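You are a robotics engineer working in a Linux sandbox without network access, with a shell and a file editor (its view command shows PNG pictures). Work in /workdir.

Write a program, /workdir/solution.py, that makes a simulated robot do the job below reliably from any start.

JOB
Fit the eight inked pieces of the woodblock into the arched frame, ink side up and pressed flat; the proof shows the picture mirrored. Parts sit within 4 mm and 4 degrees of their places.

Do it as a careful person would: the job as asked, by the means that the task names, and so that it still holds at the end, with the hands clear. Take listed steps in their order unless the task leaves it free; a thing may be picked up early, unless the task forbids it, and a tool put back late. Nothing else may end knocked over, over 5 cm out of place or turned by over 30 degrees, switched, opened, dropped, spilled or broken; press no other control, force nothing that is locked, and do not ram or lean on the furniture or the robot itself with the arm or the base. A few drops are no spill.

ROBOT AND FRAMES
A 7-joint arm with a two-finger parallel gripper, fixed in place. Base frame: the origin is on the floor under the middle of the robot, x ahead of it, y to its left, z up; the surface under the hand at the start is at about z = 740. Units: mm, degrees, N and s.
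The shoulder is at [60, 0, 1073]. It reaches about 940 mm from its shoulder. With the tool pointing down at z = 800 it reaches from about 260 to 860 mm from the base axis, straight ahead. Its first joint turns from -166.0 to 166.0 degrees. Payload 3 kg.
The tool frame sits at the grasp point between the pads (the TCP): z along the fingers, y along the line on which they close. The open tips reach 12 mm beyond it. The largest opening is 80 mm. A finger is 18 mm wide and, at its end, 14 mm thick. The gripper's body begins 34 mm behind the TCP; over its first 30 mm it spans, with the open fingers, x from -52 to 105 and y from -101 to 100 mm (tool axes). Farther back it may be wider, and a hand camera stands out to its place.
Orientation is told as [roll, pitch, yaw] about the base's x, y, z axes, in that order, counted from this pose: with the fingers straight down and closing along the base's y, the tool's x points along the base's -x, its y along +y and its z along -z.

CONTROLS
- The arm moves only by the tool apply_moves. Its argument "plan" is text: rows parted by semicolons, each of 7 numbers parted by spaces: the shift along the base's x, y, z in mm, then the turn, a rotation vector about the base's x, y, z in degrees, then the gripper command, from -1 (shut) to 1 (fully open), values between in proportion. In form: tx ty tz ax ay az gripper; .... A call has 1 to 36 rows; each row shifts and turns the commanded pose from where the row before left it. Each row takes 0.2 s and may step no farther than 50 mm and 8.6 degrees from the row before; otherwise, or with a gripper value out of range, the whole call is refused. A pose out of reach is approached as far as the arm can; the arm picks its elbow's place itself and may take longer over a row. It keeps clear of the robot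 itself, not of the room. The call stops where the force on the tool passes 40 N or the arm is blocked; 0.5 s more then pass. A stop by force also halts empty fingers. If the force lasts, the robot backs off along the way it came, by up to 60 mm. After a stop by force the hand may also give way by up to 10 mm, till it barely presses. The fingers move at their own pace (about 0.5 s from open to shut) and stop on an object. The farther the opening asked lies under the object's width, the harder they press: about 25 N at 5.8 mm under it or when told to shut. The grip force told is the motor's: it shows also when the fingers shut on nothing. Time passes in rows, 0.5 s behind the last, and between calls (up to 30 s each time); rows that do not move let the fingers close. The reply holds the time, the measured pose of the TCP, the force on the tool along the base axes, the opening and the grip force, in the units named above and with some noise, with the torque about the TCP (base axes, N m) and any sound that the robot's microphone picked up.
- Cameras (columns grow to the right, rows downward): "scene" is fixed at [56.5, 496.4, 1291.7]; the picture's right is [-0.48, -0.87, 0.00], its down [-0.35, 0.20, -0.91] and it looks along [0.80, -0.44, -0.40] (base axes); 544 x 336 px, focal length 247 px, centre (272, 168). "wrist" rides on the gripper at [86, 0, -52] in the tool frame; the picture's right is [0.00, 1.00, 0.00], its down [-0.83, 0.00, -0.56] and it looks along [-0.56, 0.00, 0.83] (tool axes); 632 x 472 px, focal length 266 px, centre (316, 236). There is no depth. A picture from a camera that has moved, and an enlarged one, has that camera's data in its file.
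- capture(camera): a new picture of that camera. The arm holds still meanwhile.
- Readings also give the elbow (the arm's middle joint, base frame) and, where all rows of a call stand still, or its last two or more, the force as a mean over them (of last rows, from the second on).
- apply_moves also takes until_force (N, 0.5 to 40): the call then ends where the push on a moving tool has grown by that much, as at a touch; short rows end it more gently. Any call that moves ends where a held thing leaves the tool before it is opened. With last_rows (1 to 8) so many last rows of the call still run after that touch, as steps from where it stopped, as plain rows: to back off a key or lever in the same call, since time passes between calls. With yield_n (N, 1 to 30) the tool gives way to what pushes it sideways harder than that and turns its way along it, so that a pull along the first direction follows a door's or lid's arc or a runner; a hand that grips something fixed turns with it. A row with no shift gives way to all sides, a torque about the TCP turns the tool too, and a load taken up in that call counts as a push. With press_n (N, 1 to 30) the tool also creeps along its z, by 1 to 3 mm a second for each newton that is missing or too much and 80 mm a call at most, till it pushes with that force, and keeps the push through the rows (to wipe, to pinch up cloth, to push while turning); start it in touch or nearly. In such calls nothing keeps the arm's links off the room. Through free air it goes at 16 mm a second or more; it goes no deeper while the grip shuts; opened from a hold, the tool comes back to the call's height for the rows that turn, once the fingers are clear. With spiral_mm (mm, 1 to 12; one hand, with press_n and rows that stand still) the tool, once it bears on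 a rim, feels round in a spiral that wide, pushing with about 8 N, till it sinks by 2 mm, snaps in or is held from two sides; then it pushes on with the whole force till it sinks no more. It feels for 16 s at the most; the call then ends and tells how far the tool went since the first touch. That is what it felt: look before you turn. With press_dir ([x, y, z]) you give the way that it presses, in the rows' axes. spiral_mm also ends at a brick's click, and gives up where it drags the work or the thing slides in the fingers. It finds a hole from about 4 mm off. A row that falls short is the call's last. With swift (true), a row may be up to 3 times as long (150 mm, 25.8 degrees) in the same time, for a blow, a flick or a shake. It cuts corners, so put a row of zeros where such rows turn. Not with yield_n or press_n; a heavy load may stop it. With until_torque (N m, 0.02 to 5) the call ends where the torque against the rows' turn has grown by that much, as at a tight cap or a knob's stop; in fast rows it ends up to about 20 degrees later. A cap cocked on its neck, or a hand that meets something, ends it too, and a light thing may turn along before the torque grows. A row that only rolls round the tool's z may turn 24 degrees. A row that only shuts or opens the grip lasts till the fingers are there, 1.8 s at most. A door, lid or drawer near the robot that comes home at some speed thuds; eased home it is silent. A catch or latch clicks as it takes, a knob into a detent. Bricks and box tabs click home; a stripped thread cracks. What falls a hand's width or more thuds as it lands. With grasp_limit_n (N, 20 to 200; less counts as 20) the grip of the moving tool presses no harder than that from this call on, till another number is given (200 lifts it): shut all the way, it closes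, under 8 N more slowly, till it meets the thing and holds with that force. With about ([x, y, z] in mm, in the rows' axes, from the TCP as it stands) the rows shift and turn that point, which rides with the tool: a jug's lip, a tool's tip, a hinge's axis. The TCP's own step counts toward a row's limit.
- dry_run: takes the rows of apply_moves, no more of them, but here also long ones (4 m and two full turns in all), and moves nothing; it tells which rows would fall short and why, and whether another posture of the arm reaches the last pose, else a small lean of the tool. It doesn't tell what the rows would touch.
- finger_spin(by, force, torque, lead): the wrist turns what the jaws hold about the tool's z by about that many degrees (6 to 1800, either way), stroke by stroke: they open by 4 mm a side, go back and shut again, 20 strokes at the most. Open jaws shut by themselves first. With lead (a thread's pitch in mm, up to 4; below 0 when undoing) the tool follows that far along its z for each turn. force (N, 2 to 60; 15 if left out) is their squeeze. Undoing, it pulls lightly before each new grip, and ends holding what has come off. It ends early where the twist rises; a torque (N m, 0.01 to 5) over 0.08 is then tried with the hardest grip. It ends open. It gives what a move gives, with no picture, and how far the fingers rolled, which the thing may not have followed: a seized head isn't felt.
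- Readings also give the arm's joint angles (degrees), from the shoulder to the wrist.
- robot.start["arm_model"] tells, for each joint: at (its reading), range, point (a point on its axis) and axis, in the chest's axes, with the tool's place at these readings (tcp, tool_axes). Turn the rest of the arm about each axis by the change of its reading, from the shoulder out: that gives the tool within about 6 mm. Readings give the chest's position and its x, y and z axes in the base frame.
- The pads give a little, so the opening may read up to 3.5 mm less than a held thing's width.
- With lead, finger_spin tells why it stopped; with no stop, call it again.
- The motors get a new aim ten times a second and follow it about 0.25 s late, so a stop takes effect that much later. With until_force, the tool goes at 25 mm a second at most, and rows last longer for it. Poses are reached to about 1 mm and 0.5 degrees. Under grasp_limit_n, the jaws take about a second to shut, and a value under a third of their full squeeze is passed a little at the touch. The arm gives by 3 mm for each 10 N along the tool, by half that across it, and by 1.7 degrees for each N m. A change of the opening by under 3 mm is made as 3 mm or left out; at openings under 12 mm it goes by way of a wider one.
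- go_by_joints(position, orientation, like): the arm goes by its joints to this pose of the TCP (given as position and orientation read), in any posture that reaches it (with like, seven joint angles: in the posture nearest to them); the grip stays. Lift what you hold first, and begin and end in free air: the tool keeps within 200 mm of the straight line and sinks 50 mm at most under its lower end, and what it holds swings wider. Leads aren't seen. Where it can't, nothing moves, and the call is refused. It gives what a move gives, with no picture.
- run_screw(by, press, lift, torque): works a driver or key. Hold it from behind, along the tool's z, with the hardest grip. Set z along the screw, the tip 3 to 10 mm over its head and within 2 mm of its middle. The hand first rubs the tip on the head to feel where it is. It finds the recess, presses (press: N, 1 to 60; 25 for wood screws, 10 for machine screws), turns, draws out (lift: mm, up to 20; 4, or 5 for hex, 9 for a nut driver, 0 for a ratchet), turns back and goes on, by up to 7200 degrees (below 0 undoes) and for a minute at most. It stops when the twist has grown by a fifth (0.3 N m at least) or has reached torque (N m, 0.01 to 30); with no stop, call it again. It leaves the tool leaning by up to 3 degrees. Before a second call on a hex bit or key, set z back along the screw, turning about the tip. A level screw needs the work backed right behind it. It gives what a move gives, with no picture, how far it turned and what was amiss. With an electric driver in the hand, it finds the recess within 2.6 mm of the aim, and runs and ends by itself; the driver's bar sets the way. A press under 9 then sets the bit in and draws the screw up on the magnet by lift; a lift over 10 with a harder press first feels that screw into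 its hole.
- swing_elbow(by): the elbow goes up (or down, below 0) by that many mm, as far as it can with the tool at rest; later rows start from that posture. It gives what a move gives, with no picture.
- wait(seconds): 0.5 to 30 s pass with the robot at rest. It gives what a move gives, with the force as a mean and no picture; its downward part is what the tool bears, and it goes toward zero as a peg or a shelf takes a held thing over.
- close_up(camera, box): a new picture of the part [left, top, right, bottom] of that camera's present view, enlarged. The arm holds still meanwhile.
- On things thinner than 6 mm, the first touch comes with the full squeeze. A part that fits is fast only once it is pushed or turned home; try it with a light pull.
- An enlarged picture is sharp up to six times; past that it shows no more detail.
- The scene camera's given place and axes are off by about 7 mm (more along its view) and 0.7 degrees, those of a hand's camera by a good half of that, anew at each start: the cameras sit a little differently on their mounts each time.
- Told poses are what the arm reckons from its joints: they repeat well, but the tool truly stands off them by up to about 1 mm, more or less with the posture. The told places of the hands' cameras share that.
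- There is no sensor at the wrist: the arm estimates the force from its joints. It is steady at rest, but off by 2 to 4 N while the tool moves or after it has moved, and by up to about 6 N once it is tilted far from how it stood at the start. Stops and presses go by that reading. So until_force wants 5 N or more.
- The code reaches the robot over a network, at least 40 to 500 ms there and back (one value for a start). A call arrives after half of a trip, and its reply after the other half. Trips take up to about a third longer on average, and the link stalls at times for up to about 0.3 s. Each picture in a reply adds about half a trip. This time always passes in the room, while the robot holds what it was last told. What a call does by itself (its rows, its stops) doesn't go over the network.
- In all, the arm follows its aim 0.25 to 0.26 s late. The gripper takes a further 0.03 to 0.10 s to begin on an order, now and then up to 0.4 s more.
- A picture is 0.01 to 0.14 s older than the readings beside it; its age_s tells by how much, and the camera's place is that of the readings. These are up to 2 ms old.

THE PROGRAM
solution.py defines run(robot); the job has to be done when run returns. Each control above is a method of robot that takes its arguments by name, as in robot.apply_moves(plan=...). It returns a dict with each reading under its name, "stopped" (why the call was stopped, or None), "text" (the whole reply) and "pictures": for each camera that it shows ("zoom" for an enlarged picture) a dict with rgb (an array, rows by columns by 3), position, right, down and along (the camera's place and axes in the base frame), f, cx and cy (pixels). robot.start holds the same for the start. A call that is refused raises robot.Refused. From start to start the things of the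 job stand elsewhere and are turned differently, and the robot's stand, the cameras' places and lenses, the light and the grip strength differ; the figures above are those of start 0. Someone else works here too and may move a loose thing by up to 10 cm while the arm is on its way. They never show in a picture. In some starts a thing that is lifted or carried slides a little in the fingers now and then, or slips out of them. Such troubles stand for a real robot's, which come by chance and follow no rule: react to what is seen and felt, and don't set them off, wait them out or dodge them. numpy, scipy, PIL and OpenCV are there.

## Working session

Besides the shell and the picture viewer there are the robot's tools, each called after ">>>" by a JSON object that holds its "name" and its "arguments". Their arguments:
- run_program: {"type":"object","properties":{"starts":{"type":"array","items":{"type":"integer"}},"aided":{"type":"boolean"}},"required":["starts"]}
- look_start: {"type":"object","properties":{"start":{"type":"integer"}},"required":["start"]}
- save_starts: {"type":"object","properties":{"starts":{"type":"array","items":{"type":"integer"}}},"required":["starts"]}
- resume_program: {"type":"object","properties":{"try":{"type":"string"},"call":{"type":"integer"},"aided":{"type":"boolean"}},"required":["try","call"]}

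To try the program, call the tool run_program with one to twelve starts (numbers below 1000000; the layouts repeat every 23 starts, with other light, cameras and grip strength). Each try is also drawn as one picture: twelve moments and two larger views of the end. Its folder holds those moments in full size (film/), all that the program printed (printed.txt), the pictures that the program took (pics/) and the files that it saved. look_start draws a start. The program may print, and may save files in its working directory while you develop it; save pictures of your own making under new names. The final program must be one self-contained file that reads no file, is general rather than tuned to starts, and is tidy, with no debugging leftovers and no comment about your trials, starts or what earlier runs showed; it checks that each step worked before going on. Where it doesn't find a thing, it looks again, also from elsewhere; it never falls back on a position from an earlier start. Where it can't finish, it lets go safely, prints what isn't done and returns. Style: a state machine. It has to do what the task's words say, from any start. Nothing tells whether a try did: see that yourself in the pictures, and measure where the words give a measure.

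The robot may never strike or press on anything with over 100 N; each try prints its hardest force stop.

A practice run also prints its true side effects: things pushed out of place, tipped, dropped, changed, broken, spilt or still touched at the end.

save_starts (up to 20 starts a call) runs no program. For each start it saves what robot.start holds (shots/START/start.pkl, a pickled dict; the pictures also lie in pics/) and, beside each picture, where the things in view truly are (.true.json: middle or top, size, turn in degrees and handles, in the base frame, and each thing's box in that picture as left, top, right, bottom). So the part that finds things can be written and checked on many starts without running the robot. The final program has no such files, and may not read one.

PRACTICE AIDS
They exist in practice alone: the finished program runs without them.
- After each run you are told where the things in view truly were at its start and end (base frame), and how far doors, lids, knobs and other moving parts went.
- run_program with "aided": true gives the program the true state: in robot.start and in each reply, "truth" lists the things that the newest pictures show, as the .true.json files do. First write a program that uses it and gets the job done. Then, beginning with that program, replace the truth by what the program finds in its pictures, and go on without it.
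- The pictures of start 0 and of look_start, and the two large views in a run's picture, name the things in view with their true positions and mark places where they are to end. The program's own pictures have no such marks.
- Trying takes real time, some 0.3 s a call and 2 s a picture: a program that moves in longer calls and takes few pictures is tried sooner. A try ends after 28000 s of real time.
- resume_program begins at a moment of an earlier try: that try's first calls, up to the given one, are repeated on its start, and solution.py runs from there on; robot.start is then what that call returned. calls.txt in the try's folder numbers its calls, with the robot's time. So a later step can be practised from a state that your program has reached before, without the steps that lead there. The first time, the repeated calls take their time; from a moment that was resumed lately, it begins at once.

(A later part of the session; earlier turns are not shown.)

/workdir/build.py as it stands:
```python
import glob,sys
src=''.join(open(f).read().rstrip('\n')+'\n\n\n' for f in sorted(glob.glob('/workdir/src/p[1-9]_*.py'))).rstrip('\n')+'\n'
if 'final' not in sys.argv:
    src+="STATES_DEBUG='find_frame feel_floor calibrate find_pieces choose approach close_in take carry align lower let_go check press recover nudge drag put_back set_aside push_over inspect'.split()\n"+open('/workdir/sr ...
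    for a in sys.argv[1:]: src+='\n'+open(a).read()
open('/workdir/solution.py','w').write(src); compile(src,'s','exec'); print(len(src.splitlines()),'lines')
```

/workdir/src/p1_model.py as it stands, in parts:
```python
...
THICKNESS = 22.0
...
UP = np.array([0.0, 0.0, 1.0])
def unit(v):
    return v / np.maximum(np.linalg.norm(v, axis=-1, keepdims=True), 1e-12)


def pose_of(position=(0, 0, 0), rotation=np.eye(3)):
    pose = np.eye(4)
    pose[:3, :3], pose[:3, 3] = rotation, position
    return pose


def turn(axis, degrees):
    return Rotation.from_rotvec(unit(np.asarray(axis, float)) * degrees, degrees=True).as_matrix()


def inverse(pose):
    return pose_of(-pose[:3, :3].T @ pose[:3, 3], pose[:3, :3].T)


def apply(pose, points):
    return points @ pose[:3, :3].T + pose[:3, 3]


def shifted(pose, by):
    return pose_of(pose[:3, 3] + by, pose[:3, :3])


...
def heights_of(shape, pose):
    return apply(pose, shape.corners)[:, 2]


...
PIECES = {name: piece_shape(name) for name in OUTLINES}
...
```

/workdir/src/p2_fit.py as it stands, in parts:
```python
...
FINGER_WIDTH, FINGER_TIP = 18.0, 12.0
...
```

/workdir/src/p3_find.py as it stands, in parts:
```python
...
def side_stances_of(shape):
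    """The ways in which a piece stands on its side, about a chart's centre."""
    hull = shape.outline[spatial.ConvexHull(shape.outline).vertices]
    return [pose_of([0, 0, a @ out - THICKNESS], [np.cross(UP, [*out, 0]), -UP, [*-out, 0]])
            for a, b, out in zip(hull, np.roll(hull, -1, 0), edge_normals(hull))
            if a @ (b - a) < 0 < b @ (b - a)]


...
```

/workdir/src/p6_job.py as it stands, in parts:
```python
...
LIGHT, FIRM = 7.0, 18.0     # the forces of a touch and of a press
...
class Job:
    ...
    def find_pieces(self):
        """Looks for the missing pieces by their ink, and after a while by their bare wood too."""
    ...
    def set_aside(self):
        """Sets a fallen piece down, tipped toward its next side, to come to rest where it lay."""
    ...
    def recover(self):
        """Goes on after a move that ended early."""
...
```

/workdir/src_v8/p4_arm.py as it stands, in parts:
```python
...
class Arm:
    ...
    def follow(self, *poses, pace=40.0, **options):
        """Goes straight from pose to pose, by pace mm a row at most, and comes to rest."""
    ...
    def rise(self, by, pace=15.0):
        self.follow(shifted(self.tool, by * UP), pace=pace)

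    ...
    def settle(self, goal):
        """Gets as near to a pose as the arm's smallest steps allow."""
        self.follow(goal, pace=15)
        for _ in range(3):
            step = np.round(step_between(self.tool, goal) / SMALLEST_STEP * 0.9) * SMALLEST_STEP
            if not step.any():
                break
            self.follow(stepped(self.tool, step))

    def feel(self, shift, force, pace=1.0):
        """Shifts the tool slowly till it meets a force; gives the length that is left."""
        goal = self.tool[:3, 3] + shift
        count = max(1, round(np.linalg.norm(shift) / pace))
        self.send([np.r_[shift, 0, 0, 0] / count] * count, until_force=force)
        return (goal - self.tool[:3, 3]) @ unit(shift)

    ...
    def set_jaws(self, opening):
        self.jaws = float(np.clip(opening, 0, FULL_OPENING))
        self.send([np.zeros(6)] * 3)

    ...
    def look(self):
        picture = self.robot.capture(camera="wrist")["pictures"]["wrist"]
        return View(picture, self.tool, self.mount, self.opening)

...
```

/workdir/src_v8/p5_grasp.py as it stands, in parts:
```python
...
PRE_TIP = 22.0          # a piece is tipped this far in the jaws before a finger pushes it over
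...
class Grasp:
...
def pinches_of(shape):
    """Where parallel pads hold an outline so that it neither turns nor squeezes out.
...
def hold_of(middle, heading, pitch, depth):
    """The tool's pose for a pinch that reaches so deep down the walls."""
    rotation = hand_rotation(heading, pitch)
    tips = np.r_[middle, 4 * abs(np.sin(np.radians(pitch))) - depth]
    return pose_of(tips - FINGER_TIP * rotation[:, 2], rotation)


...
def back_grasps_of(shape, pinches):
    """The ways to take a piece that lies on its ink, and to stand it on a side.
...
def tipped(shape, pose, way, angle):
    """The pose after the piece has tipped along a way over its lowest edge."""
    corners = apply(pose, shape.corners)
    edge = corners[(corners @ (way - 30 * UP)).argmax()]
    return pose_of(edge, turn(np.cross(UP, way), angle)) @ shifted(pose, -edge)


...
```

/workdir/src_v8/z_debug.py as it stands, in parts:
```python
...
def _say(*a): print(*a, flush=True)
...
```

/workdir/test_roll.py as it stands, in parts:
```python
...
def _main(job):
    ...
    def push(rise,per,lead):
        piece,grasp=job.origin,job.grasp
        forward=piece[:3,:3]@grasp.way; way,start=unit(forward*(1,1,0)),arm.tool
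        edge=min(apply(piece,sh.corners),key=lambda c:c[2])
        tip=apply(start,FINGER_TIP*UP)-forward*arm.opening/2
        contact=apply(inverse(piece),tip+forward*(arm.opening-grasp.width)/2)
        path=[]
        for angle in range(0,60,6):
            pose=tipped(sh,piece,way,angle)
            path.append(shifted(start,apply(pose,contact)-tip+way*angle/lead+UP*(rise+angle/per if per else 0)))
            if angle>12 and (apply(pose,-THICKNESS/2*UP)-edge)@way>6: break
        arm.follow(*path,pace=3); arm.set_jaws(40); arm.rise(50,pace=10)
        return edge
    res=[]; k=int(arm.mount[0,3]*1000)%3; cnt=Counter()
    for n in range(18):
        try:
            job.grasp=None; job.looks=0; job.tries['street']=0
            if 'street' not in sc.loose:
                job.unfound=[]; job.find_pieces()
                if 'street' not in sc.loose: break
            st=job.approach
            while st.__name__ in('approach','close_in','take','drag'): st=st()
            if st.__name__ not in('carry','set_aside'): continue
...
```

>>> {"name": "run_program", "arguments": {"starts": [328,292,301,340], "aided": true}}

```text
start 328: the program ran to its end; ended at 677 s after 337 calls; force stops 0; side effects: none; picture: runs/032_start328/film.png
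truly, at the start (base frame, mm): arched block frame middle [560.0, 105.0, 762.0], turned -91.0 degrees; street piece middle [493.0, 360.0, 763.0], turned 87.0 degrees; gabled house piece middle [612.0, 431.0, 763.0], turned 0.0 degrees; stepped house piece middle [619.0, -194.0, 763.0], turned -174.0 degrees; low house piece middle [713.0, 145.0, 763.0], turned 84.0 degrees; tree piece middle [449.0, -99.0, 760.0], turned -170.0 degrees; sun piece middle [545.0, -171.0, 763.0], turned 172.0 degrees; day sky piece middle [687.0, 353.0, 763.0], turned 81.0 degrees; evening sky piece middle [705.0, 16.0, 763.0], turned 81.0 degrees
truly, at the end (base frame, mm): arched block frame middle [573.0, 103.0, 762.0], turned -93.0 degrees; street piece middle [315.0, 304.0, 751.0], turned 114.0 degrees; gabled house piece middle [634.0, 428.0, 763.0], turned -2.0 degrees; stepped house piece middle [623.0, -198.0, 763.0], turned -175.0 degrees; low house piece middle [727.0, 139.0, 763.0], turned 82.0 degrees; tree piece middle [451.0, -97.0, 759.0], turned -168.0 degrees; sun piece middle [549.0, -172.0, 763.0], turned 171.0 degrees; day sky piece middle [707.0, 347.0, 763.0], turned 79.0 degrees; evening sky piece middle [715.0, 10.0, 763.0], turned 79.0 degrees
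seated 0 pics 88 real 485 set_aside:stre>push_over set_aside:stre>push_over set_aside:stre>push_over set_aside:stre>push_over set_aside:stre>push_over set_aside:stre>push_over set_aside:stre>push_over set_aside:stre>push_over set_aside:stre>push_over set_aside:stre>push_over set_aside:stre>push_over set_aside:stre>push_over set_aside:stre>push_over set_aside:stre>push_over

start 292: the program ran to its end; ended at 726 s after 370 calls; force stops 0; side effects: none; picture: runs/032_start292/film.png
truly, at the start (base frame, mm): arched block frame middle [510.0, 434.0, 762.0], turned -45.0 degrees; street piece middle [205.0, 539.0, 759.0], turned 53.0 degrees; gabled house piece middle [238.0, 684.0, 763.0], turned -49.0 degrees; stepped house piece middle [834.0, 358.0, 763.0], turned -76.0 degrees; low house piece middle [538.0, 642.0, 763.0], turned 129.0 degrees; tree piece middle [501.0, 211.0, 751.0], turned 121.0 degrees; sun piece middle [695.0, 127.0, 763.0], turned -163.0 degrees; day sky piece middle [419.0, 697.0, 763.0], turned 127.0 degrees; evening sky piece middle [664.0, 566.0, 763.0], turned 38.0 degrees
truly, at the end (base frame, mm): arched block frame middle [510.0, 434.0, 762.0], turned -45.0 degrees; street piece middle [80.0, 567.0, 751.0], turned 106.0 degrees; gabled house piece middle [238.0, 684.0, 763.0], turned -49.0 degrees; stepped house piece middle [834.0, 358.0, 763.0], turned -76.0 degrees; low house piece middle [538.0, 642.0, 763.0], turned 129.0 degrees; tree piece middle [501.0, 211.0, 751.0], turned 121.0 degrees; sun piece middle [695.0, 127.0, 763.0], turned -163.0 degrees; day sky piece middle [419.0, 697.0, 763.0], turned 127.0 degrees; evening sky piece middle [664.0, 566.0, 763.0], turned 38.0 degrees
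seated 0 pics 125 real 621 set_aside:stre>push_over set_aside:stre>push_over set_aside:stre>push_over set_aside:stre>push_over set_aside:stre>push_over close_in:stre>approach approach:stre>find_pieces set_aside:stre!slip recover:stre>find_pieces set_aside:stre>push_over set_aside:stre>push_over set_aside:stre>push_over set_aside:stre>push_over set_aside:stre>push_over

start 301: the program ran to its end; ended at 701 s after 332 calls; force stops 0; side effects: none; picture: runs/032_start301/film.png
truly, at the start (base frame, mm): arched block frame middle [568.0, 50.0, 762.0], turned -90.0 degrees; street piece middle [452.0, 305.0, 761.0], turned 126.0 degrees; gabled house piece middle [553.0, 458.0, 757.0], turned -66.0 degrees; stepped house piece middle [726.0, -255.0, 763.0], turned -141.0 degrees; low house piece middle [730.0, 18.0, 763.0], turned -135.0 degrees; tree piece middle [425.0, 15.0, 751.0], turned -18.0 degrees; sun piece middle [459.0, -291.0, 760.0], turned -173.0 degrees; day sky piece middle [657.0, 276.0, 763.0], turned -53.0 degrees; evening sky piece middle [699.0, -75.0, 763.0], turned -91.0 degrees; inking board middle [625.0, 50.0, 746.0], turned -90.0 degrees
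truly, at the end (base frame, mm): arched block frame middle [568.0, 50.0, 762.0], turned -90.0 degrees; street piece middle [357.0, 231.0, 751.0], turned 141.0 degrees; gabled house piece middle [553.0, 458.0, 757.0], turned -66.0 degrees; stepped house piece middle [726.0, -255.0, 763.0], turned -141.0 degrees; low house piece middle [730.0, 18.0, 763.0], turned -135.0 degrees; tree piece middle [425.0, 15.0, 751.0], turned -18.0 degrees; sun piece middle [459.0, -291.0, 760.0], turned -173.0 degrees; day sky piece middle [657.0, 276.0, 763.0], turned -53.0 degrees; evening sky piece middle [699.0, -75.0, 763.0], turned -91.0 degrees; inking board middle [625.0, 50.0, 746.0], turned -90.0 degrees
seated 0 pics 89 real 501 set_aside:stre>push_over set_aside:stre>push_over set_aside:stre>push_over set_aside:stre>push_over set_aside:stre>push_over set_aside:stre>push_over set_aside:stre>push_over set_aside:stre>push_over set_aside:stre>push_over set_aside:stre>push_over set_aside:stre>push_over set_aside:stre>push_over set_aside:stre>push_over set_aside:stre>push_over

start 340: the program ran to its end; ended at 652 s after 333 calls; force stops 0; side effects: none; picture: runs/032_start340/film.png
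truly, at the start (base frame, mm): arched block frame middle [618.0, -100.0, 762.0], turned -90.0 degrees; street piece middle [547.0, 155.0, 763.0], turned 88.0 degrees; gabled house piece middle [471.0, 197.0, 751.0], turned -40.0 degrees; stepped house piece middle [791.0, -462.0, 763.0], turned 15.0 degrees; low house piece middle [660.0, 90.0, 763.0], turned -107.0 degrees; tree piece middle [479.0, -335.0, 751.0], turned 9.0 degrees; sun piece middle [698.0, -429.0, 763.0], turned 83.0 degrees; day sky piece middle [782.0, 131.0, 763.0], turned -10.0 degrees; evening sky piece middle [775.0, -19.0, 763.0], turned 48.0 degrees; inking board middle [675.0, -100.0, 746.0], turned -90.0 degrees
truly, at the end (base frame, mm): arched block frame middle [618.0, -100.0, 762.0], turned -90.0 degrees; street piece middle [490.0, 309.0, 759.0], turned 146.0 degrees; gabled house piece middle [471.0, 197.0, 751.0], turned -40.0 degrees; stepped house piece middle [791.0, -462.0, 763.0], turned 15.0 degrees; low house piece middle [660.0, 90.0, 763.0], turned -107.0 degrees; tree piece middle [479.0, -335.0, 751.0], turned 9.0 degrees; sun piece middle [698.0, -429.0, 763.0], turned 83.0 degrees; day sky piece middle [782.0, 131.0, 763.0], turned -10.0 degrees; evening sky piece middle [775.0, -19.0, 763.0], turned 48.0 degrees
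seated 0 pics 88 real 505 set_aside:stre>push_over set_aside:stre>push_over set_aside:stre>push_over set_aside:stre>push_over set_aside:stre>push_over set_aside:stre>push_over set_aside:stre>push_over set_aside:stre>push_over set_aside:stre>push_over set_aside:stre>push_over set_aside:stre>push_over set_aside:stre>push_over set_aside:stre>push_over set_aside:stre>push_over
```

```bash
cd /workdir && for d in runs/032_start*; do echo $d; grep -h ROLL $d/trace.txt | cut -c6- | sed 's/\.0//g' | tr '\n' ';'; echo; done
```

```text
runs/032_start292
2 5 0 751;0 0 0 751;1 0 0 751;2 0 0 751;0 0 0 751;1 4 0 751;2 0 0 751;0 0 0 751;1 0 0 751;2 0 0 751;0 0 0 751;1 0 90 754;2 90 90 754;0 90 0 751;2 0 0 751;
runs/032_start301
2 8 0 751;0 0 0 751;1 0 0 751;2 0 0 751;0 0 0 751;1 0 0 751;2 0 0 751;0 0 0 751;1 0 0 751;2 0 0 751;0 0 0 751;1 0 0 751;2 0 0 751;0 0 0 751;1 0 0 751;2 0 0 751;0 0 0 751;1 0 0 751;
runs/032_start328
1 0 0 763;2 0 0 751;0 0 0 751;1 0 0 751;2 0 0 751;0 0 0 751;1 0 0 751;2 0 0 751;0 0 0 751;1 0 0 751;2 0 0 751;0 0 0 751;1 0 0 751;2 0 0 751;0 0 0 751;1 0 0 751;2 0 0 751;0 0 0 751;
runs/032_start340
0 0 0 763;1 0 0 763;2 0 0 763;0 0 0 763;1 0 0 763;2 0 0 763;0 0 0 763;1 0 0 763;2 0 0 763;0 0 0 763;1 0 0 763;2 0 0 763;0 0 0 763;1 0 0 763;2 0 9 763;0 9 5 758;1 5 6 758;2 6 7 759;
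```

```bash
cd /workdir && python - <<'E'
s=open('test_roll.py').read()
s=s.replace("arm.follow(*path,pace=3); arm.set_jaws(40); arm.rise(50,pace=10)","""
        def tt(tag):
            arm.look(); t=_TRUTH['street piece']; _say('STEP',tag,'#%d'%(len(_VIEWS)-1),'fw %.1f up %.1f'%((arm.tool-start)[:3,3]@way,(arm.tool-start)[2,3]),'tilt',t.get('tilt',0),'c %.0f %.0f'%((t['centre']-start[:3,3])@way,t['centre'][2]),'w',arm.opening)
        tt('open')
        for p in path: arm.follow(p,pace=3); tt('')
        arm.set_jaws(40); tt('wide'); arm.rise(50,pace=10)""".lstrip('\n').lstrip())
s=s.replace('range(18)','range(3)')
open('test_roll2.py','w').write(s)
E
python build.py test_roll2.py
```

```text
2013 lines
```

>>> {"name": "run_program", "arguments": {"starts": [340], "aided": true}}

```text
start 340: the program ran to its end; ended at 186 s after 131 calls; force stops 0; side effects: none; picture: runs/033_start340/film.png
truly, at the start (base frame, mm): arched block frame middle [618.0, -100.0, 762.0], turned -90.0 degrees; street piece middle [547.0, 155.0, 763.0], turned 88.0 degrees; gabled house piece middle [471.0, 197.0, 751.0], turned -40.0 degrees; stepped house piece middle [791.0, -462.0, 763.0], turned 15.0 degrees; low house piece middle [660.0, 90.0, 763.0], turned -107.0 degrees; tree piece middle [479.0, -335.0, 751.0], turned 9.0 degrees; sun piece middle [698.0, -429.0, 763.0], turned 83.0 degrees; day sky piece middle [782.0, 131.0, 763.0], turned -10.0 degrees; evening sky piece middle [775.0, -19.0, 763.0], turned 48.0 degrees; inking board middle [675.0, -100.0, 746.0], turned -90.0 degrees
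truly, at the end (base frame, mm): arched block frame middle [618.0, -100.0, 762.0], turned -90.0 degrees; street piece middle [543.0, 191.0, 763.0], turned 95.0 degrees; gabled house piece middle [471.0, 197.0, 751.0], turned -40.0 degrees; stepped house piece middle [791.0, -462.0, 763.0], turned 15.0 degrees; low house piece middle [660.0, 90.0, 763.0], turned -107.0 degrees; tree piece middle [479.0, -335.0, 751.0], turned 9.0 degrees; sun piece middle [698.0, -429.0, 763.0], turned 83.0 degrees; day sky piece middle [782.0, 131.0, 763.0], turned -10.0 degrees; evening sky piece middle [775.0, -19.0, 763.0], turned 48.0 degrees; inking board middle [675.0, -100.0, 746.0], turned -90.0 degrees
seated 0 pics 61 real 176 set_aside:stre>push_over set_aside:stre>push_over set_aside:stre>push_over
```

```bash
cd /workdir && grep -h "STEP\|ROLL\|approach" runs/033_start340/trace.txt | cut -c1-200
```

```text
[67] approach street -> close_in #16(stre 0.96/0.99) piece [549.77,159.39,774.2] tilt 0 r 515 grasp [-22.,-1.8,3.] hd 0 lean 0 roll 0 w 20 c 12.1 tip 22
STEP open #18 fw 0.0 up 0.0 tilt 0 c -9 763 w 24.9
STEP  #19 fw 2.4 up -1.0 tilt 0 c -7 763 w 24.9
STEP  #20 fw 4.5 up 1.1 tilt 0 c -6 763 w 24.9
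STEP  #21 fw 7.3 up 1.0 tilt 0 c -3 763 w 24.9
STEP  #22 fw 10.7 up 3.2 tilt 0 c -2 763 w 24.9
STEP  #23 fw 13.2 up 3.3 tilt 0 c -2 763 w 24.9
STEP  #24 fw 15.8 up 4.9 tilt 0 c -2 763 w 24.9
STEP  #25 fw 19.7 up 3.7 tilt 0 c -2 763 w 24.9
STEP  #26 fw 22.6 up 3.6 tilt 0 c -2 763 w 24.9
STEP  #27 fw 25.5 up 4.1 tilt 0 c -2 763 w 24.9
STEP wide #28 fw 25.4 up 4.0 tilt 0 c -2 763 w 39.8
ROLL 0 0 0 763.0
[108] approach street -> close_in #31(stre 0.96/0.99) piece [574.86,195.72,774.41] tilt 0 r 551 grasp [-22.,-1.8,3.] hd 0 lean 0 roll 0 w 20 c 12.1 tip 22
STEP open #33 fw 0.0 up 0.0 tilt 0 c -9 763 w 24.9
STEP  #34 fw 1.4 up 1.1 tilt 0 c -8 763 w 24.9
STEP  #35 fw 5.5 up 2.4 tilt 0 c -5 763 w 24.9
STEP  #36 fw 7.1 up 4.8 tilt 0 c -5 763 w 24.9
STEP  #37 fw 10.2 up 6.2 tilt 0 c -5 763 w 24.9
STEP  #38 fw 13.8 up 6.8 tilt 0 c -5 763 w 24.9
STEP  #39 fw 16.1 up 8.3 tilt 0 c -5 763 w 24.9
STEP  #40 fw 19.0 up 8.5 tilt 0 c -5 763 w 24.9
STEP  #41 fw 22.7 up 9.4 tilt 0 c -5 763 w 24.9
STEP  #42 fw 24.9 up 9.3 tilt 0 c -5 763 w 24.9
STEP wide #43 fw 25.3 up 9.3 tilt 0 c -5 763 w 39.8
ROLL 1 0 0 763.0
[148] approach street -> close_in #46(stre 0.96/0.99) piece [561.48,196.8,774.34] tilt 0 r 539 grasp [-22.,-1.8,3.] hd 0 lean 0 roll 0 w 20 c 12.1 tip 22
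STEP open #48 fw 0.0 up 0.0 tilt 0 c -9 763 w 24.9
STEP  #49 fw 1.8 up 2.2 tilt 0 c -9 763 w 24.9
STEP  #50 fw 4.7 up 3.8 tilt 0 c -8 763 w 24.9
STEP  #51 fw 8.5 up 6.7 tilt 0 c -8 763 w 24.9
STEP  #52 fw 11.2 up 7.5 tilt 0 c -8 763 w 24.9
STEP  #53 fw 14.2 up 9.1 tilt 0 c -8 763 w 24.9
STEP  #54 fw 18.5 up 10.4 tilt 0 c -8 763 w 24.9
STEP  #55 fw 20.5 up 11.1 tilt 0 c -8 763 w 24.9
STEP  #56 fw 23.7 up 11.2 tilt 0 c -8 763 w 24.9
STEP  #57 fw 27.4 up 12.7 tilt 0 c -8 763 w 24.9
STEP wide #58 fw 27.4 up 12.7 tilt 0 c -8 763 w 39.8
ROLL 2 0 0 763.0
```

```bash
cd /workdir && cat > test_roll.py <<'E'
# practice only: roll the street over and over, with several finger paths
VARIANTS=[dict(pre=28,gap=3,rise=0,per=0),dict(pre=28,gap=3,rise=1,per=8),dict(pre=25,gap=3,rise=1,per=8)]
LOOK=True; N=6
def _main(job):
    arm,sc=job.arm,job.scene
    st=job.find_frame
    while st.__name__!='check': st=st()
    job.name='street'; sh=job.shape
    ups=[]
    for (cost,middle,heading,width),flip in itertools.product(pinches_of(sh),(0,180)):
        h=hold_of(middle,heading+flip,0,9); a=h[:3,1]
        if np.ptp(sh.corners@a)<35: ups+=[Grasp(h,width,cost+(sh.corners@w).max(),0,PRE_TIP,w) for w in (a,-a)]
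    job.grasps['street']=ups; job.placing_cost=lambda *a:0.
    sd=job.set_down
    def push(pre,gap,rise,per):
        piece,grasp=job.origin,job.grasp
        forward=piece[:3,:3]@grasp.way; way,start=unit(forward*(1,1,0)),arm.tool
        edge=min(apply(piece,sh.corners),key=lambda c:c[2])
        tip=apply(start,FINGER_TIP*UP)-forward*arm.opening/2
        contact=apply(inverse(piece),tip+forward*(arm.opening-grasp.width)/2)
        path=[]
        for angle in range(0,60,6):
            pose=tipped(sh,piece,way,angle)
            path.append(shifted(start,apply(pose,contact)-tip+way*angle/12+UP*(rise+angle/per if per else 0)))
            if angle>12 and (apply(pose,-THICKNESS/2*UP)-edge)@way>6: break
        def tt(tag):
            arm.look(); t=_TRUTH['street piece']; _say('STEP',tag,'#%d'%(len(_VIEWS)-1),'fw %.1f up %.1f'%((arm.tool-start)[:3,3]@way,(arm.tool-start)[2,3]),'tilt',t.get('tilt',0),'c %.0f %.0f'%((t['centre']-start[:3,3])@way,t['centre'][2]),'w',arm.opening)
        if LOOK:
            tt('open')
            for p in path: arm.follow(p,pace=3); tt('')
        else: arm.follow(*path,pace=3)
        arm.set_jaws(40); arm.rise(50,pace=10)
        return edge
    k=int(arm.mount[0,3]*1000)%3; cnt=Counter()
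    for n in range(N):
        try:
            job.grasp=None; job.looks=0; job.tries['street']=0
            if 'street' not in sc.loose:
                job.unfound=[]; job.find_pieces()
                if 'street' not in sc.loose: break
            st=job.approach
            while st.__name__ in('approach','close_in','take','drag'): st=st()
            if st.__name__ not in('carry','set_aside'): continue
            t0=_TRUTH['street piece'].get('tilt',0)
            kind=abs(t0-90)<40; v=(k+cnt[kind])%len(VARIANTS); cnt[kind]+=1; P=VARIANTS[v]
            job.grasp.tip=P['pre']; job.set_down=lambda pose,opening=14: sd(pose,P['gap'] if LOOK or P.get('first') else -99)
            st=job.set_aside(); job.grasp.tip=PRE_TIP
            if st.__name__=='put_back': job.set_down=sd; st(); continue
            edge=push(**P); sc.loose.pop('street',None); job.hint=edge; job.unfound=[]; job.find_pieces()
            t=_TRUTH['street piece']; _say('ROLL',v,t0,t.get('tilt',0),t['centre'][2])
        except Interrupted as e:
            job.held=None; job.recover(); job.find_pieces()
E
python - <<'E'
s=open('/workdir/test_roll.py').read()
s=s.replace("job.grasp.tip=P['pre']; job.set_down=lambda pose,opening=14: sd(pose,P['gap'] if LOOK or P.get('first') else -99)\n            st=job.set_aside(); job.grasp.tip=PRE_TIP",
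"job.grasp.tip=globals()['PRE_TIP']=P['pre']; job.set_down=lambda pose,opening=14: sd(pose,P['gap'])\n            st=job.set_aside()")
open('/workdir/test_roll.py','w').write(s)
E
python build.py test_roll.py
```

```text
2017 lines
```

>>> {"name": "run_program", "arguments": {"starts": [340], "aided": true}}

```text
start 340: the program ran to its end; ended at 280 s after 207 calls; force stops 0; side effects: none; picture: runs/034_start340/film.png
truly, at the start (base frame, mm): arched block frame middle [618.0, -100.0, 762.0], turned -90.0 degrees; street piece middle [547.0, 155.0, 763.0], turned 88.0 degrees; gabled house piece middle [471.0, 197.0, 751.0], turned -40.0 degrees; stepped house piece middle [791.0, -462.0, 763.0], turned 15.0 degrees; low house piece middle [660.0, 90.0, 763.0], turned -107.0 degrees; tree piece middle [479.0, -335.0, 751.0], turned 9.0 degrees; sun piece middle [698.0, -429.0, 763.0], turned 83.0 degrees; day sky piece middle [782.0, 131.0, 763.0], turned -10.0 degrees; evening sky piece middle [775.0, -19.0, 763.0], turned 48.0 degrees; inking board middle [675.0, -100.0, 746.0], turned -90.0 degrees
truly, at the end (base frame, mm): arched block frame middle [618.0, -100.0, 762.0], turned -90.0 degrees; street piece middle [604.0, 157.0, 763.0], turned 90.0 degrees; gabled house piece middle [471.0, 197.0, 751.0], turned -40.0 degrees; stepped house piece middle [791.0, -462.0, 763.0], turned 15.0 degrees; low house piece middle [660.0, 90.0, 763.0], turned -107.0 degrees; tree piece middle [479.0, -335.0, 751.0], turned 9.0 degrees; sun piece middle [698.0, -429.0, 763.0], turned 83.0 degrees; day sky piece middle [782.0, 131.0, 763.0], turned -10.0 degrees; inking board middle [675.0, -100.0, 746.0], turned -90.0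 degrees; woodcut proof middle [977.0, 65.0, 860.0], turned -88.0 degrees
seated 0 pics 88 real 241 set_aside:stre>push_over set_aside:stre>push_over set_aside:stre>push_over set_aside:stre>push_over set_aside:stre>push_over close_in:stre>approach approach:stre>find_pieces
```

```bash
cd /workdir && grep -h "STEP\|ROLL" runs/034_start340/trace.txt | cut -c6-200 | awk '{printf "%s | ", $0} /^[0-9] /{print ""}' | sed 's/#[0-9]* //g; s/ w [0-9.]*//g'
```

```text
open fw 0.0 up 0.0 tilt 0 c -9 763 |  fw 1.3 up 0.1 tilt 0 c -8 763 |  fw 3.7 up 2.4 tilt 0 c -6 763 |  fw 6.7 up 3.8 tilt 0 c -6 763 |  fw 9.7 up 5.7 tilt 0 c -6 763 |  fw 13.0 up 7.3 tilt 0 c -6 763 |  fw 15.1 up 7.3 tilt 0 c -6 763 |  fw 19.1 up 9.4 tilt 0 c -6 763 |  fw 21.0 up 9.3 tilt 0 c -6 763 |  fw 25.8 up 8.6 tilt 0 c -6 763 | 2 0 0 763.0 | 
open fw 0.0 up 0.0 tilt 9 c -11 765 |  fw 0.1 up 0.0 tilt 9 c -10 765 |  fw 3.3 up 1.0 tilt 15 c -8 766 |  fw 6.4 up 1.1 tilt 22 c -5 767 |  fw 9.8 up 1.6 tilt 25 c -2 768 |  fw 12.0 up 1.6 tilt 26 c 0 768 |  fw 16.9 up 1.7 tilt 26 c 5 768 |  fw 19.2 up 2.3 tilt 26 c 7 768 |  fw 21.4 up 2.0 tilt 26 c 10 768 | 0 0 0 763.0 | 
open fw 0.0 up 0.0 tilt 0 c -14 763 |  fw 0.5 up 0.0 tilt 0 c -14 763 |  fw 3.9 up 1.7 tilt 0 c -14 763 |  fw 6.7 up 4.2 tilt 0 c -14 763 |  fw 10.1 up 5.0 tilt 0 c -14 763 |  fw 13.4 up 6.7 tilt 0 c -14 763 |  fw 15.7 up 6.7 tilt 0 c -14 763 |  fw 19.6 up 7.5 tilt 0 c -14 763 |  fw 22.5 up 7.9 tilt 0 c -14 763 | 1 0 0 763.0 | 
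open fw 0.0 up 0.0 tilt 6 c -9 764 |  fw 1.0 up 0.0 tilt 3 c -8 764 |  fw 4.1 up 2.6 tilt 0 c -7 763 |  fw 6.3 up 4.0 tilt 0 c -7 763 |  fw 9.6 up 6.6 tilt 0 c -7 763 |  fw 12.5 up 6.1 tilt 0 c -7 763 |  fw 16.4 up 8.7 tilt 0 c -7 763 |  fw 18.7 up 8.7 tilt 0 c -7 763 |  fw 21.3 up 9.1 tilt 0 c -7 763 |  fw 24.7 up 9.7 tilt 0 c -7 763 | 2 0 0 763.0 | 
open fw 0.0 up 0.0 tilt 7 c -10 764 |  fw 2.4 up 0.6 tilt 7 c -8 764 |  fw 2.4 up 0.6 tilt 7 c -8 764 |  fw 6.5 up 2.1 tilt 13 c -4 766 |  fw 10.6 up 2.4 tilt 15 c -0 766 |  fw 12.9 up 2.3 tilt 15 c 2 766 |  fw 15.4 up 2.5 tilt 16 c 4 766 |  fw 19.5 up 2.7 tilt 18 c 8 767 |  fw 21.5 up 2.6 tilt 19 c 10 767 | 0 0 0 763.0 | 
```

```bash
cd /workdir && cat > t76.py <<'E'
from dev import *
for n,sh in PIECES.items():
    G=back_grasps_of(sh,pinches_of(sh)); c=Counter()
    for g in G:
        if g.tip>PRE_TIP:
            bal=np.degrees(np.arctan(11/(sh.corners@g.way).max())); c[(int(g.tip),round(bal))]+=1
    print(n,sorted(c.items()))
    print('    stances',[(round(np.ptp(sh.corners@s[2,:3])),round(-(sh.corners@s[2,:3]).min())) for s in side_stances_of(sh)])
E
python t76.py | cut -c1-330; grep -n "def side_stances_of" -A28 src/p1_model.py; cat src/p3_find.py | sed -n 1,219p
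```

```text
street [((80, 6), 18), ((80, 7), 18), ((86, 6), 6), ((86, 7), 6), ((92, 6), 6), ((92, 7), 6)]
    stances [(28, 12), (199, 95), (30, 15), (199, 105)]
gabled house [((80, 15), 15), ((80, 18), 25), ((80, 19), 6), ((86, 15), 9), ((86, 18), 9), ((86, 19), 2), ((92, 15), 4), ((92, 18), 6), ((92, 19), 2)]
    stances [(73, 32), (47, 23), (69, 31), (72, 31), (47, 24)]
tree [((80, 16), 25), ((80, 18), 25), ((80, 21), 6), ((80, 22), 6), ((86, 16), 9), ((86, 18), 9), ((86, 21), 2), ((86, 22), 2), ((92, 16), 7), ((92, 18), 6), ((92, 21), 2), ((92, 22), 2)]
    stances [(71, 32), (53, 26), (75, 37), (76, 36), (75, 33), (53, 27)]
stepped house [((80, 14), 26), ((80, 17), 25), ((80, 26), 6), ((86, 14), 9), ((86, 17), 9), ((86, 26), 2), ((92, 14), 8), ((92, 17), 7), ((92, 26), 2)]
    stances [(79, 37), (45, 23), (79, 43), (45, 23)]
low house [((80, 16), 8), ((80, 18), 5), ((80, 19), 6), ((80, 20), 29), ((80, 21), 36), ((80, 22), 24), ((86, 16), 3), ((86, 18), 2), ((86, 19), 2), ((86, 20), 12), ((86, 21), 13), ((86, 22), 9), ((92, 16), 2), ((92, 19), 2), ((92, 20), 6), ((92, 21), 9), ((92, 22), 6)]
    stances [(57, 26), (51, 26), (68, 30), (59, 29), (63, 29), (51, 25)]
day sky [((80, 10), 9), ((80, 11), 6), ((80, 12), 3), ((86, 10), 3), ((86, 11), 3), ((86, 12), 1), ((92, 10), 3), ((92, 11), 2), ((92, 12), 1)]
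    stances [(119, 55), (56, 34), (57, 22), (58, 22)]
evening sky [((80, 13), 7), ((80, 14), 15), ((80, 15), 4), ((80, 16), 6), ((80, 17), 3), ((80, 18), 8), ((80, 19), 9), ((80, 23), 3), ((86, 13), 3), ((86, 14), 5), ((86, 15), 2), ((86, 16), 2), ((86, 17), 1), ((86, 18), 3), ((86, 19), 4), ((86, 23), 1), ((92, 13), 1), ((92, 14), 5), ((92, 16), 2), ((92, 17), 1), ((92, 18), 2), (
    stances [(58, 32), (79, 37), (52, 17), (65, 31)]
sun [((80, 18), 9), ((80, 19), 11), ((80, 20), 4), ((80, 21), 2), ((80, 22), 23), ((80, 23), 16), ((80, 24), 22), ((86, 18), 3), ((86, 19), 4), ((86, 20), 2), ((86, 21), 1), ((86, 22), 8), ((86, 23), 6), ((86, 24), 8), ((92, 18), 3), ((92, 19), 3), ((92, 22), 7), ((92, 23), 4), ((92, 24), 6)]
    stances [(55, 29), (58, 27), (64, 26), (64, 25), (59, 25), (59, 25), (64, 25), (64, 26), (58, 27)]
# -------------------------------------------------------------- finding things

# Colours as log_colour gives them, less the colour of the bare table.
COLOURS = {
    "street": (-0.06, -0.17, -0.70), "gabled house": (0.78, -0.02, -0.40),
    "tree": (-0.53, 0.34, -0.40), "stepped house": (0.02, 0.50, 0.10),
    "low house": (0.28, -0.66, -0.30), "day sky": (-0.46, -0.59, -0.25),
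    "evening sky": (0.30, -0.25, 0.15), "sun": (0.37, 0.42, -0.05),
    "dark wood": (0.35, 0.20, -0.95), "light wood": (0.24, 0.12, -0.20),
}
# The same of the light inks where sunlight falls on them.
GLARING = {"stepped house": (-0.09, 0.22, 0.35), "sun": (0.10, 0.23, 0.25),
           "evening sky": (0.16, -0.20, 0.35)}
WOOD = "wood"           # of the frame, and of the pieces' walls and backs
WALL, INK, BACK, FLOOR = 1, 2, 3, 4     # the parts of a sketch
FALLEN = 45.0           # a piece that leans more than this is not taken by its walls
UPSIDE_DOWN = pose_of([0, 0, -THICKNESS], turn((0, 1, 0), 180))


def colour_shares(rgb, table):
    """For each pixel, how likely it is to show each of the COLOURS."""
    colours = log_colour(rgb) - table
    spread = np.array([0.07, 0.07, 0.3], np.float32)
    scaled = (colours / spread).astype(np.float32)

    def likeness_to(colour):
        axis = np.array(colour, np.float32) / spread
        strength = np.clip(scaled @ axis / (axis @ axis), 0.65, 1.25)
        return np.exp(-0.5 * ((scaled - strength[..., None] * axis) ** 2).sum(-1))

    light = colours[..., 2].astype(np.float32)
    likeness = {name: likeness_to(colour) for name, colour in COLOURS.items()}
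    for name, colour in GLARING.items():
        likeness[name] += likeness_to(colour) * np.clip(light / 0.1 - 0.7, 0, 1)
    # The street is as grey as a shadow; its light dashes tell it from one.
    ground = cv2.morphologyEx(light, cv2.MORPH_OPEN, np.ones((4, 4)))
    dashes = cv2.medianBlur(cv2.blur(light - ground, (3, 3)), 5)
    grey = np.exp(-0.5 * (((colours[..., :2] - (-0.02, -0.1)) / 0.09) ** 2).sum(-1))
    likeness["street"] = 5 * grey * np.clip(dashes / 0.06 - 0.7, 0, 1) * np.clip(-4 * ground, 0, 1)
    total = sum(likeness.values()) + np.exp(-0.5 * ((scaled * (1, 1, 0.5)) ** 2).sum(-1)) + 0.01
    # Where the red channel is burnt out, orange looks yellow.
    likeness["sun"] += likeness["stepped house"] * (rgb[..., 0] > 247)
    likeness[WOOD] = likeness.pop("dark wood") + likeness.pop("light wood")
    return {name: (value / total).astype(np.float32) for name, value in likeness.items()}


def carved(shape, pose, view):
    """Whether the face that a piece would show in this pose has fine, pale lines in it."""
    ticks = np.arange(-30, 30, 0.75)
    grid = np.dstack(np.meshgrid(ticks, ticks, 0 if view.facing(pose) > 0 else -THICKNESS))
    points = grid.reshape(-1, 3)
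    inner = (shape.plan_distance(points[:, :2]) < -3) & view.sees(apply(pose, points))
    paleness = -log_colour(view.sample(view.project(apply(pose, grid))))[..., :2].sum(-1)
    lines = ndimage.white_tophat(ndimage.gaussian_filter(paleness, 0.8), 7)
    return (lines.ravel()[inner] > 0.08).sum() > 0.08 * inner.sum()


class Chart:
    """A view redrawn as a square map of a level round a centre, sorted by colours."""

    STEP = 1.5

    def __init__(self, view, centre, half):
        self.view, self.centre = view, np.asarray(centre, float)
        self.middle = int(half / self.STEP)
        ticks = np.arange(-self.middle, self.middle + 1) * self.STEP
        grid = np.dstack(np.meshgrid(ticks, ticks, 0.0)) + self.centre
        blur = max(0.3, 0.35 * self.STEP * view.f / np.linalg.norm(self.centre - view.eye))
        rgb = view.sample(view.project(grid), cv2.GaussianBlur(view.rgb, (0, 0), blur))
        coarse = grid[::4, ::4]
        seen = view.sees(coarse.reshape(-1, 3)).reshape(coarse.shape[:2])
        self.seen = np.kron(seen, np.ones((4, 4), np.float32))[:len(ticks), :len(ticks)]
        self.shares = colour_shares(rgb, view.table)

    def place_of(self, column, row):
        return self.centre + np.array([column - self.middle, row - self.middle, 0]) * self.STEP

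    def unexplained(self, solids):
        """Where the chart is seen, and no known thing shows its wood."""
        known = np.zeros(self.seen.shape, bool)
        for solid in solids:
            known |= np.isin(self.sketch(*solid, self.middle), (WALL, BACK))
        return self.seen * ~ndimage.binary_dilation(known)

    def patches(self, colour, shape, solids):
        """The middles of a colour's patches that are about as big as the shape, best first."""
        # The table looks much like wood where it lies in shade.
        seen, sure = (self.unexplained(solids), 0.78) if colour == WOOD else (self.seen, 0.5)
        mask = (self.shares[colour] * seen > sure).astype(np.uint8)
        mask = cv2.morphologyEx(mask, cv2.MORPH_CLOSE, np.ones((3, 3)))
        labels, _ = ndimage.label(ndimage.binary_opening(mask, np.ones((5, 5))))
        wanted = np.linalg.eigvalsh(moments_of(shape.outline)[2])
        found = []
        for label, box in enumerate(ndimage.find_objects(labels), 1):
            _, middle, spread = moments_of(labels[box] == label)
            ratios = np.sqrt(np.linalg.eigvalsh(spread) / wanted) * self.STEP
            if 0.3 < ratios.min() and ratios.max() < 1.7 and 0.2 < ratios.prod() < 1.9:
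                place = self.place_of(*middle + (box[1].start, box[0].start))
                found.append((abs(np.log(ratios)).sum(), place))
        return [place for _, place in sorted(found, key=lambda patch: patch[0])]

    def face(self, name, pose):
        """How much of the face that a piece would show in this pose is its ink, and bare wood."""
        face = np.isin(self.sketch(PIECES[name], pose, self.middle), (INK, BACK)) * self.seen
        ink, wood = ((face * self.shares[c]).sum() / max(face.sum(), 1) for c in (name, WOOD))
        # Glare can make ink as pale as wood, but the cuts in it still show.
        if wood > ink and carved(PIECES[name], pose, self.view):
            return ink + wood, 0.0
        return ink, wood

    def shows_face(self, name, pose):
        """Whether a piece shows its ink, or its back, as it would in this pose."""
        facing, (ink, wood) = self.view.facing(pose), self.face(name, pose)
        return abs(facing) < EDGE_ON or (ink > wood) == (facing > 0)

    def sketch(self, shape, pose, reach):
        """A map of the parts that the shape would show in this pose."""
        eye = self.view.eye

        def drawn(polygon, z):
            rays = apply(pose, at_height(polygon, z)) - eye
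            points = (eye + rays * (self.centre[2] - eye[2]) / rays[:, 2:] - self.centre)[:, :2]
            return np.round(points / self.STEP + reach).astype(np.int32)

        top, bottom = drawn(shape.outline, 0), drawn(shape.outline, -shape.height)
        mask = np.zeros((2 * reach + 1,) * 2, np.uint8)
        for wall in np.stack([top, np.roll(top, 1, 0), np.roll(bottom, 1, 0), bottom], 1):
            cv2.fillConvexPoly(mask, wall, WALL)
        if shape.hole is not None:
            cv2.fillPoly(mask, [top], WALL)
            return cv2.fillPoly(mask, [drawn(shape.hole, -POCKET_DEPTH / 2)], FLOOR)
        if self.view.facing(pose) > 0:
            return cv2.fillPoly(mask, [top], INK)
        return cv2.fillPoly(mask, [bottom], BACK)

    def guesses(self, name, stances, solids=(), least=60.0):
        """The (score, pose) pairs, from stances at any heading, that best cover its colours."""
        shape = SHAPES[name]
        reach = min(int((shape.radius + shape.height) / self.STEP), self.middle)
        wood = (2 * self.shares[WOOD] - 1) * self.unexplained(solids)
        layers = [(wood, np.float32([0, 1, 0, 1, -0.3]))]
        if name in PIECES:
            layers.append(((3 * self.shares[name] - 1) * self.seen, np.float32([0, 0, 1, 0, 0])))
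        found, best = [], []
        for stance in stances:
            for heading in np.linspace(0, 360, int(shape.radius * 0.8), endpoint=False):
                pose = pose_of(self.centre, turn(UP, heading)) @ stance
                sketch = self.sketch(shape, pose, reach)
                scores = sum(cv2.matchTemplate(image, weights[sketch], cv2.TM_CCORR)
                             for image, weights in layers if weights[sketch].any())
                _, score, _, (column, row) = cv2.minMaxLoc(scores)
                shift = self.place_of(column + reach, row + reach) - self.centre
                found.append((score, shifted(pose, shift)))
        for score, pose in sorted(found, key=lambda guess: -guess[0]):
            least = max(least, 0.75 * score)
            if score >= least and all(distance(pose, other)[1] > 20 for _, other in best):
                best.append((score, pose))
        return best[:max(5, 2 * len(stances) - 4)]


def side_stances_of(shape):
    """The ways in which a piece stands on its side, about a chart's centre."""
    hull = shape.outline[spatial.ConvexHull(shape.outline).vertices]
    return [pose_of([0, 0, a @ out - THICKNESS], [np.cross(UP, [*out, 0]), -UP, [*-out, 0]])
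            for a, b, out in zip(hull, np.roll(hull, -1, 0), edge_normals(hull))
            if a @ (b - a) < 0 < b @ (b - a)]


def stances_of(shape, crowded):
    """The ways in which a thing can lie about a chart's centre, the likeliest first.

    They come in groups, each with how far over the usual level it is looked for.
    In a crowded place a piece may also lie on other things, or lean steeply.
    """
    def leaning(angle):
        axes = [turn(UP, heading)[:, 0] for heading in range(0, 360, 60)]
        return [pose_of([0, 0, -THICKNESS * angle / 180], turn(axis, angle)) for axis in axes]

    upright = [np.eye(4)]
    if shape is FRAME:
        return [(0, upright)]
    fallen = [UPSIDE_DOWN, *side_stances_of(shape)]
    groups = [(0, upright), (0, leaning(22)), (0, fallen), (15, leaning(158))]
    return groups + crowded * [(33, upright + fallen), (20, leaning(128)), (20, leaning(52))]


def possible(shape, pose, solids):
    """Whether a piece can lie like this among the frame and other things."""
    points = apply(pose, at_height(along_outline(shape.outline, 3)[0], -THICKNESS / 2))
    height = heights_of(shape, pose).min() - board_level(solids)
    return -BOARD_HEIGHT - 8 < height < 70 and all(
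        (solid.clearance(apply(inverse(at), points)) < -1).mean() < 0.25 for solid, at in solids)


def recognise(name, view, near, spread, solids=()):
    """Finds the thing within spread mm of a place in a view; gives its pose, or None."""
    shape, parts, sight = SHAPES[name], alone(SHAPES[name]), unit(view.eye - near)
    crowded = any(np.linalg.norm(at[:3, 3] - near) < solid.radius + 40 for solid, at in solids)
    best, least = Fit(np.eye(4)), 60.0
    for rise, stances in stances_of(shape, crowded):
        chart = Chart(view, near + rise * sight, shape.radius + shape.height + spread)
        for score, pose in chart.guesses(name, stances, solids, least):
            least = max(least, 0.75 * score)
            found = fit(parts, pose, view, FREE, 4, solids)
            if 0.35 < found.match < 0.88:
                steady = fit(parts, pose, view, RESTING, 4, solids)
                found = best_of([found, *(best_fit(parts, start, view, solids)
                                          for start in (pose, best_of([found, steady]).pose))])
            # Some outlines look much the same from behind.
            if shape is not FRAME and found.good() and not chart.shows_face(name, found.pose):
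                found = best_fit(parts, found.pose @ UPSIDE_DOWN, view, solids)
            if shape is FRAME or (found.seen > 0.6 and chart.shows_face(name, found.pose)
                                  and possible(shape, found.pose, solids)):
                best = best_of([best, found])
        if best.match > 0.85:
            break
    # A thing is more easily mistaken where it is fallen or seen edge-on.
    plain = tilt_of(best.pose) < FALLEN and view.facing(best.pose) > EDGE_ON
    return best.pose if best.good(0.7 if plain else 0.8) else None
```

```bash
cd /workdir && cat > test_roll.py <<'E'
# practice only: roll the street over and over, with several finger paths
VARIANTS=[dict(beta=12,d=5,arc=True),dict(beta=0,d=3,arc=True),dict(beta=12,d=5,arc=False)]
LOOK=True; N=6
def _main(job):
    arm,sc=job.arm,job.scene
    st=job.find_frame
    while st.__name__!='check': st=st()
    job.name='street'; sh=job.shape; globals()['PRE_TIP']=0
    ups=[]
    for (cost,middle,heading,width),flip in itertools.product(pinches_of(sh),(0,180)):
        h=hold_of(middle,heading+flip,0,9); a=h[:3,1]
        if np.ptp(sh.corners@a)<29: ups+=[Grasp(h,width,cost,0,0,w) for w in (a,-a) if w[1]<0]
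    job.grasps['street']=ups; job.placing_cost=lambda *a:0.
    sd=job.set_down; job.set_down=lambda pose,opening=14: sd(pose,22)
    def push(beta,d,arc):
        piece,grasp=job.origin,job.grasp
        way=unit(piece[:3,:3]@grasp.way*(1,1,0)); start=arm.tool
        tips=apply(start,FINGER_TIP*UP)
        foot=np.r_[(tips+way*grasp.width/2)[:2],heights_of(sh,piece).min()]
        spin=turn(np.cross(UP,way),beta)
        tool=pose_of(start[:3,3],spin@start[:3,:3])
        finger=apply(tool,FINGER_TIP*UP)+spin@way*arm.opening/2
        def tt(tag):
            if not LOOK: return
            arm.look(); t=_TRUTH['street piece']; _say('STEP',tag,'fw %.1f up %.1f'%((arm.tool-start)[:3,3]@way,(arm.tool-start)[2,3]),'tilt',t.get('tilt',0),'c %.0f %.0f'%((t['centre']-foot)@way,t['centre'][2]),'F%.0f'%arm.reading['contact_force'][2])
        over=shifted(tool,tips+way*(grasp.width/2-d)+20*UP-finger)
        arm.follow(shifted(start,20*UP),over,pace=10); tt('over')
        arm.feel(-18*UP,LIGHT); tt('touch'); t0=arm.tool
        if arc:
            contact=apply(t0,FINGER_TIP*UP)+spin@way*arm.opening/2
            path=[shifted(t0,turn(np.cross(UP,way),a)@(contact-foot)+foot-contact-2*UP) for a in range(0,67,11)]
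            path.append(shifted(path[-1],12*way))
            if LOOK:
                for p in path: arm.follow(p,pace=3); tt('')
            else: arm.follow(*path,pace=3)
        else: arm.follow(shifted(t0,25*way),pace=3,press_n=LIGHT); tt('')
        arm.rise(50,pace=10)
        return foot
    k=int(arm.mount[0,3]*1000)%3; cnt=Counter()
    for n in range(N):
        try:
            job.grasp=None; job.looks=0; job.tries['street']=0
            if 'street' not in sc.loose:
                job.unfound=[]; job.find_pieces()
                if 'street' not in sc.loose: break
            st=job.approach
            while st.__name__ in('approach','close_in','take','drag'): st=st()
            if st.__name__ not in('carry','set_aside'): continue
            t0=_TRUTH['street piece'].get('tilt',0)
            kind=abs(t0-90)<40; v=(k+cnt[kind])%len(VARIANTS); cnt[kind]+=1; P=VARIANTS[v]
            st=job.set_aside()
            if st.__name__=='put_back': st(); continue
            edge=push(**P); sc.loose.pop('street',None); job.hint=edge; job.unfound=[]; job.find_pieces()
            t=_TRUTH['street piece']; _say('ROLL',v,t0,t.get('tilt',0),t['centre'][2])
        except Interrupted as e:
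            job.held=None; job.recover(); job.find_pieces()
E
python build.py test_roll.py
```

```text
2021 lines
```

>>> {"name": "run_program", "arguments": {"starts": [340], "aided": true}}

```text
start 340: the program ran to its end; ended at 476 s after 283 calls; force stops 0; side effects: none; picture: runs/035_start340/film.png
truly, at the start (base frame, mm): arched block frame middle [618.0, -100.0, 762.0], turned -90.0 degrees; street piece middle [547.0, 155.0, 763.0], turned 88.0 degrees; gabled house piece middle [471.0, 197.0, 751.0], turned -40.0 degrees; stepped house piece middle [791.0, -462.0, 763.0], turned 15.0 degrees; low house piece middle [660.0, 90.0, 763.0], turned -107.0 degrees; tree piece middle [479.0, -335.0, 751.0], turned 9.0 degrees; sun piece middle [698.0, -429.0, 763.0], turned 83.0 degrees; day sky piece middle [782.0, 131.0, 763.0], turned -10.0 degrees; evening sky piece middle [775.0, -19.0, 763.0], turned 48.0 degrees; inking board middle [675.0, -100.0, 746.0], turned -90.0 degrees
truly, at the end (base frame, mm): arched block frame middle [618.0, -100.0, 762.0], turned -90.0 degrees; street piece middle [606.0, 151.0, 766.0], turned 32.0 degrees; gabled house piece middle [471.0, 197.0, 751.0], turned -40.0 degrees; stepped house piece middle [791.0, -462.0, 763.0], turned 15.0 degrees; low house piece middle [660.0, 90.0, 763.0], turned -107.0 degrees; tree piece middle [479.0, -335.0, 751.0], turned 9.0 degrees; sun piece middle [698.0, -429.0, 763.0], turned 83.0 degrees; day sky piece middle [782.0, 131.0, 763.0], turned -10.0 degrees; evening sky piece middle [775.0, -19.0, 763.0], turned 48.0 degrees; inking board middle [675.0, -100.0, 746.0], turned -90.0 degrees; woodcut proof middle [977.0, 65.0, 860.0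], turned -88.0 degrees
seated 0 pics 115 real 493 set_aside:stre>push_over close_in:stre>approach close_in:stre>approach close_in:stre>approach close_in:stre>approach take:stre>set_aside set_aside:stre>push_over set_aside:stre>push_over close_in:stre>approach close_in:stre>approach close_in:stre>approach take:stre>set_aside set_aside:stre>push_over take:stre>set_aside
```

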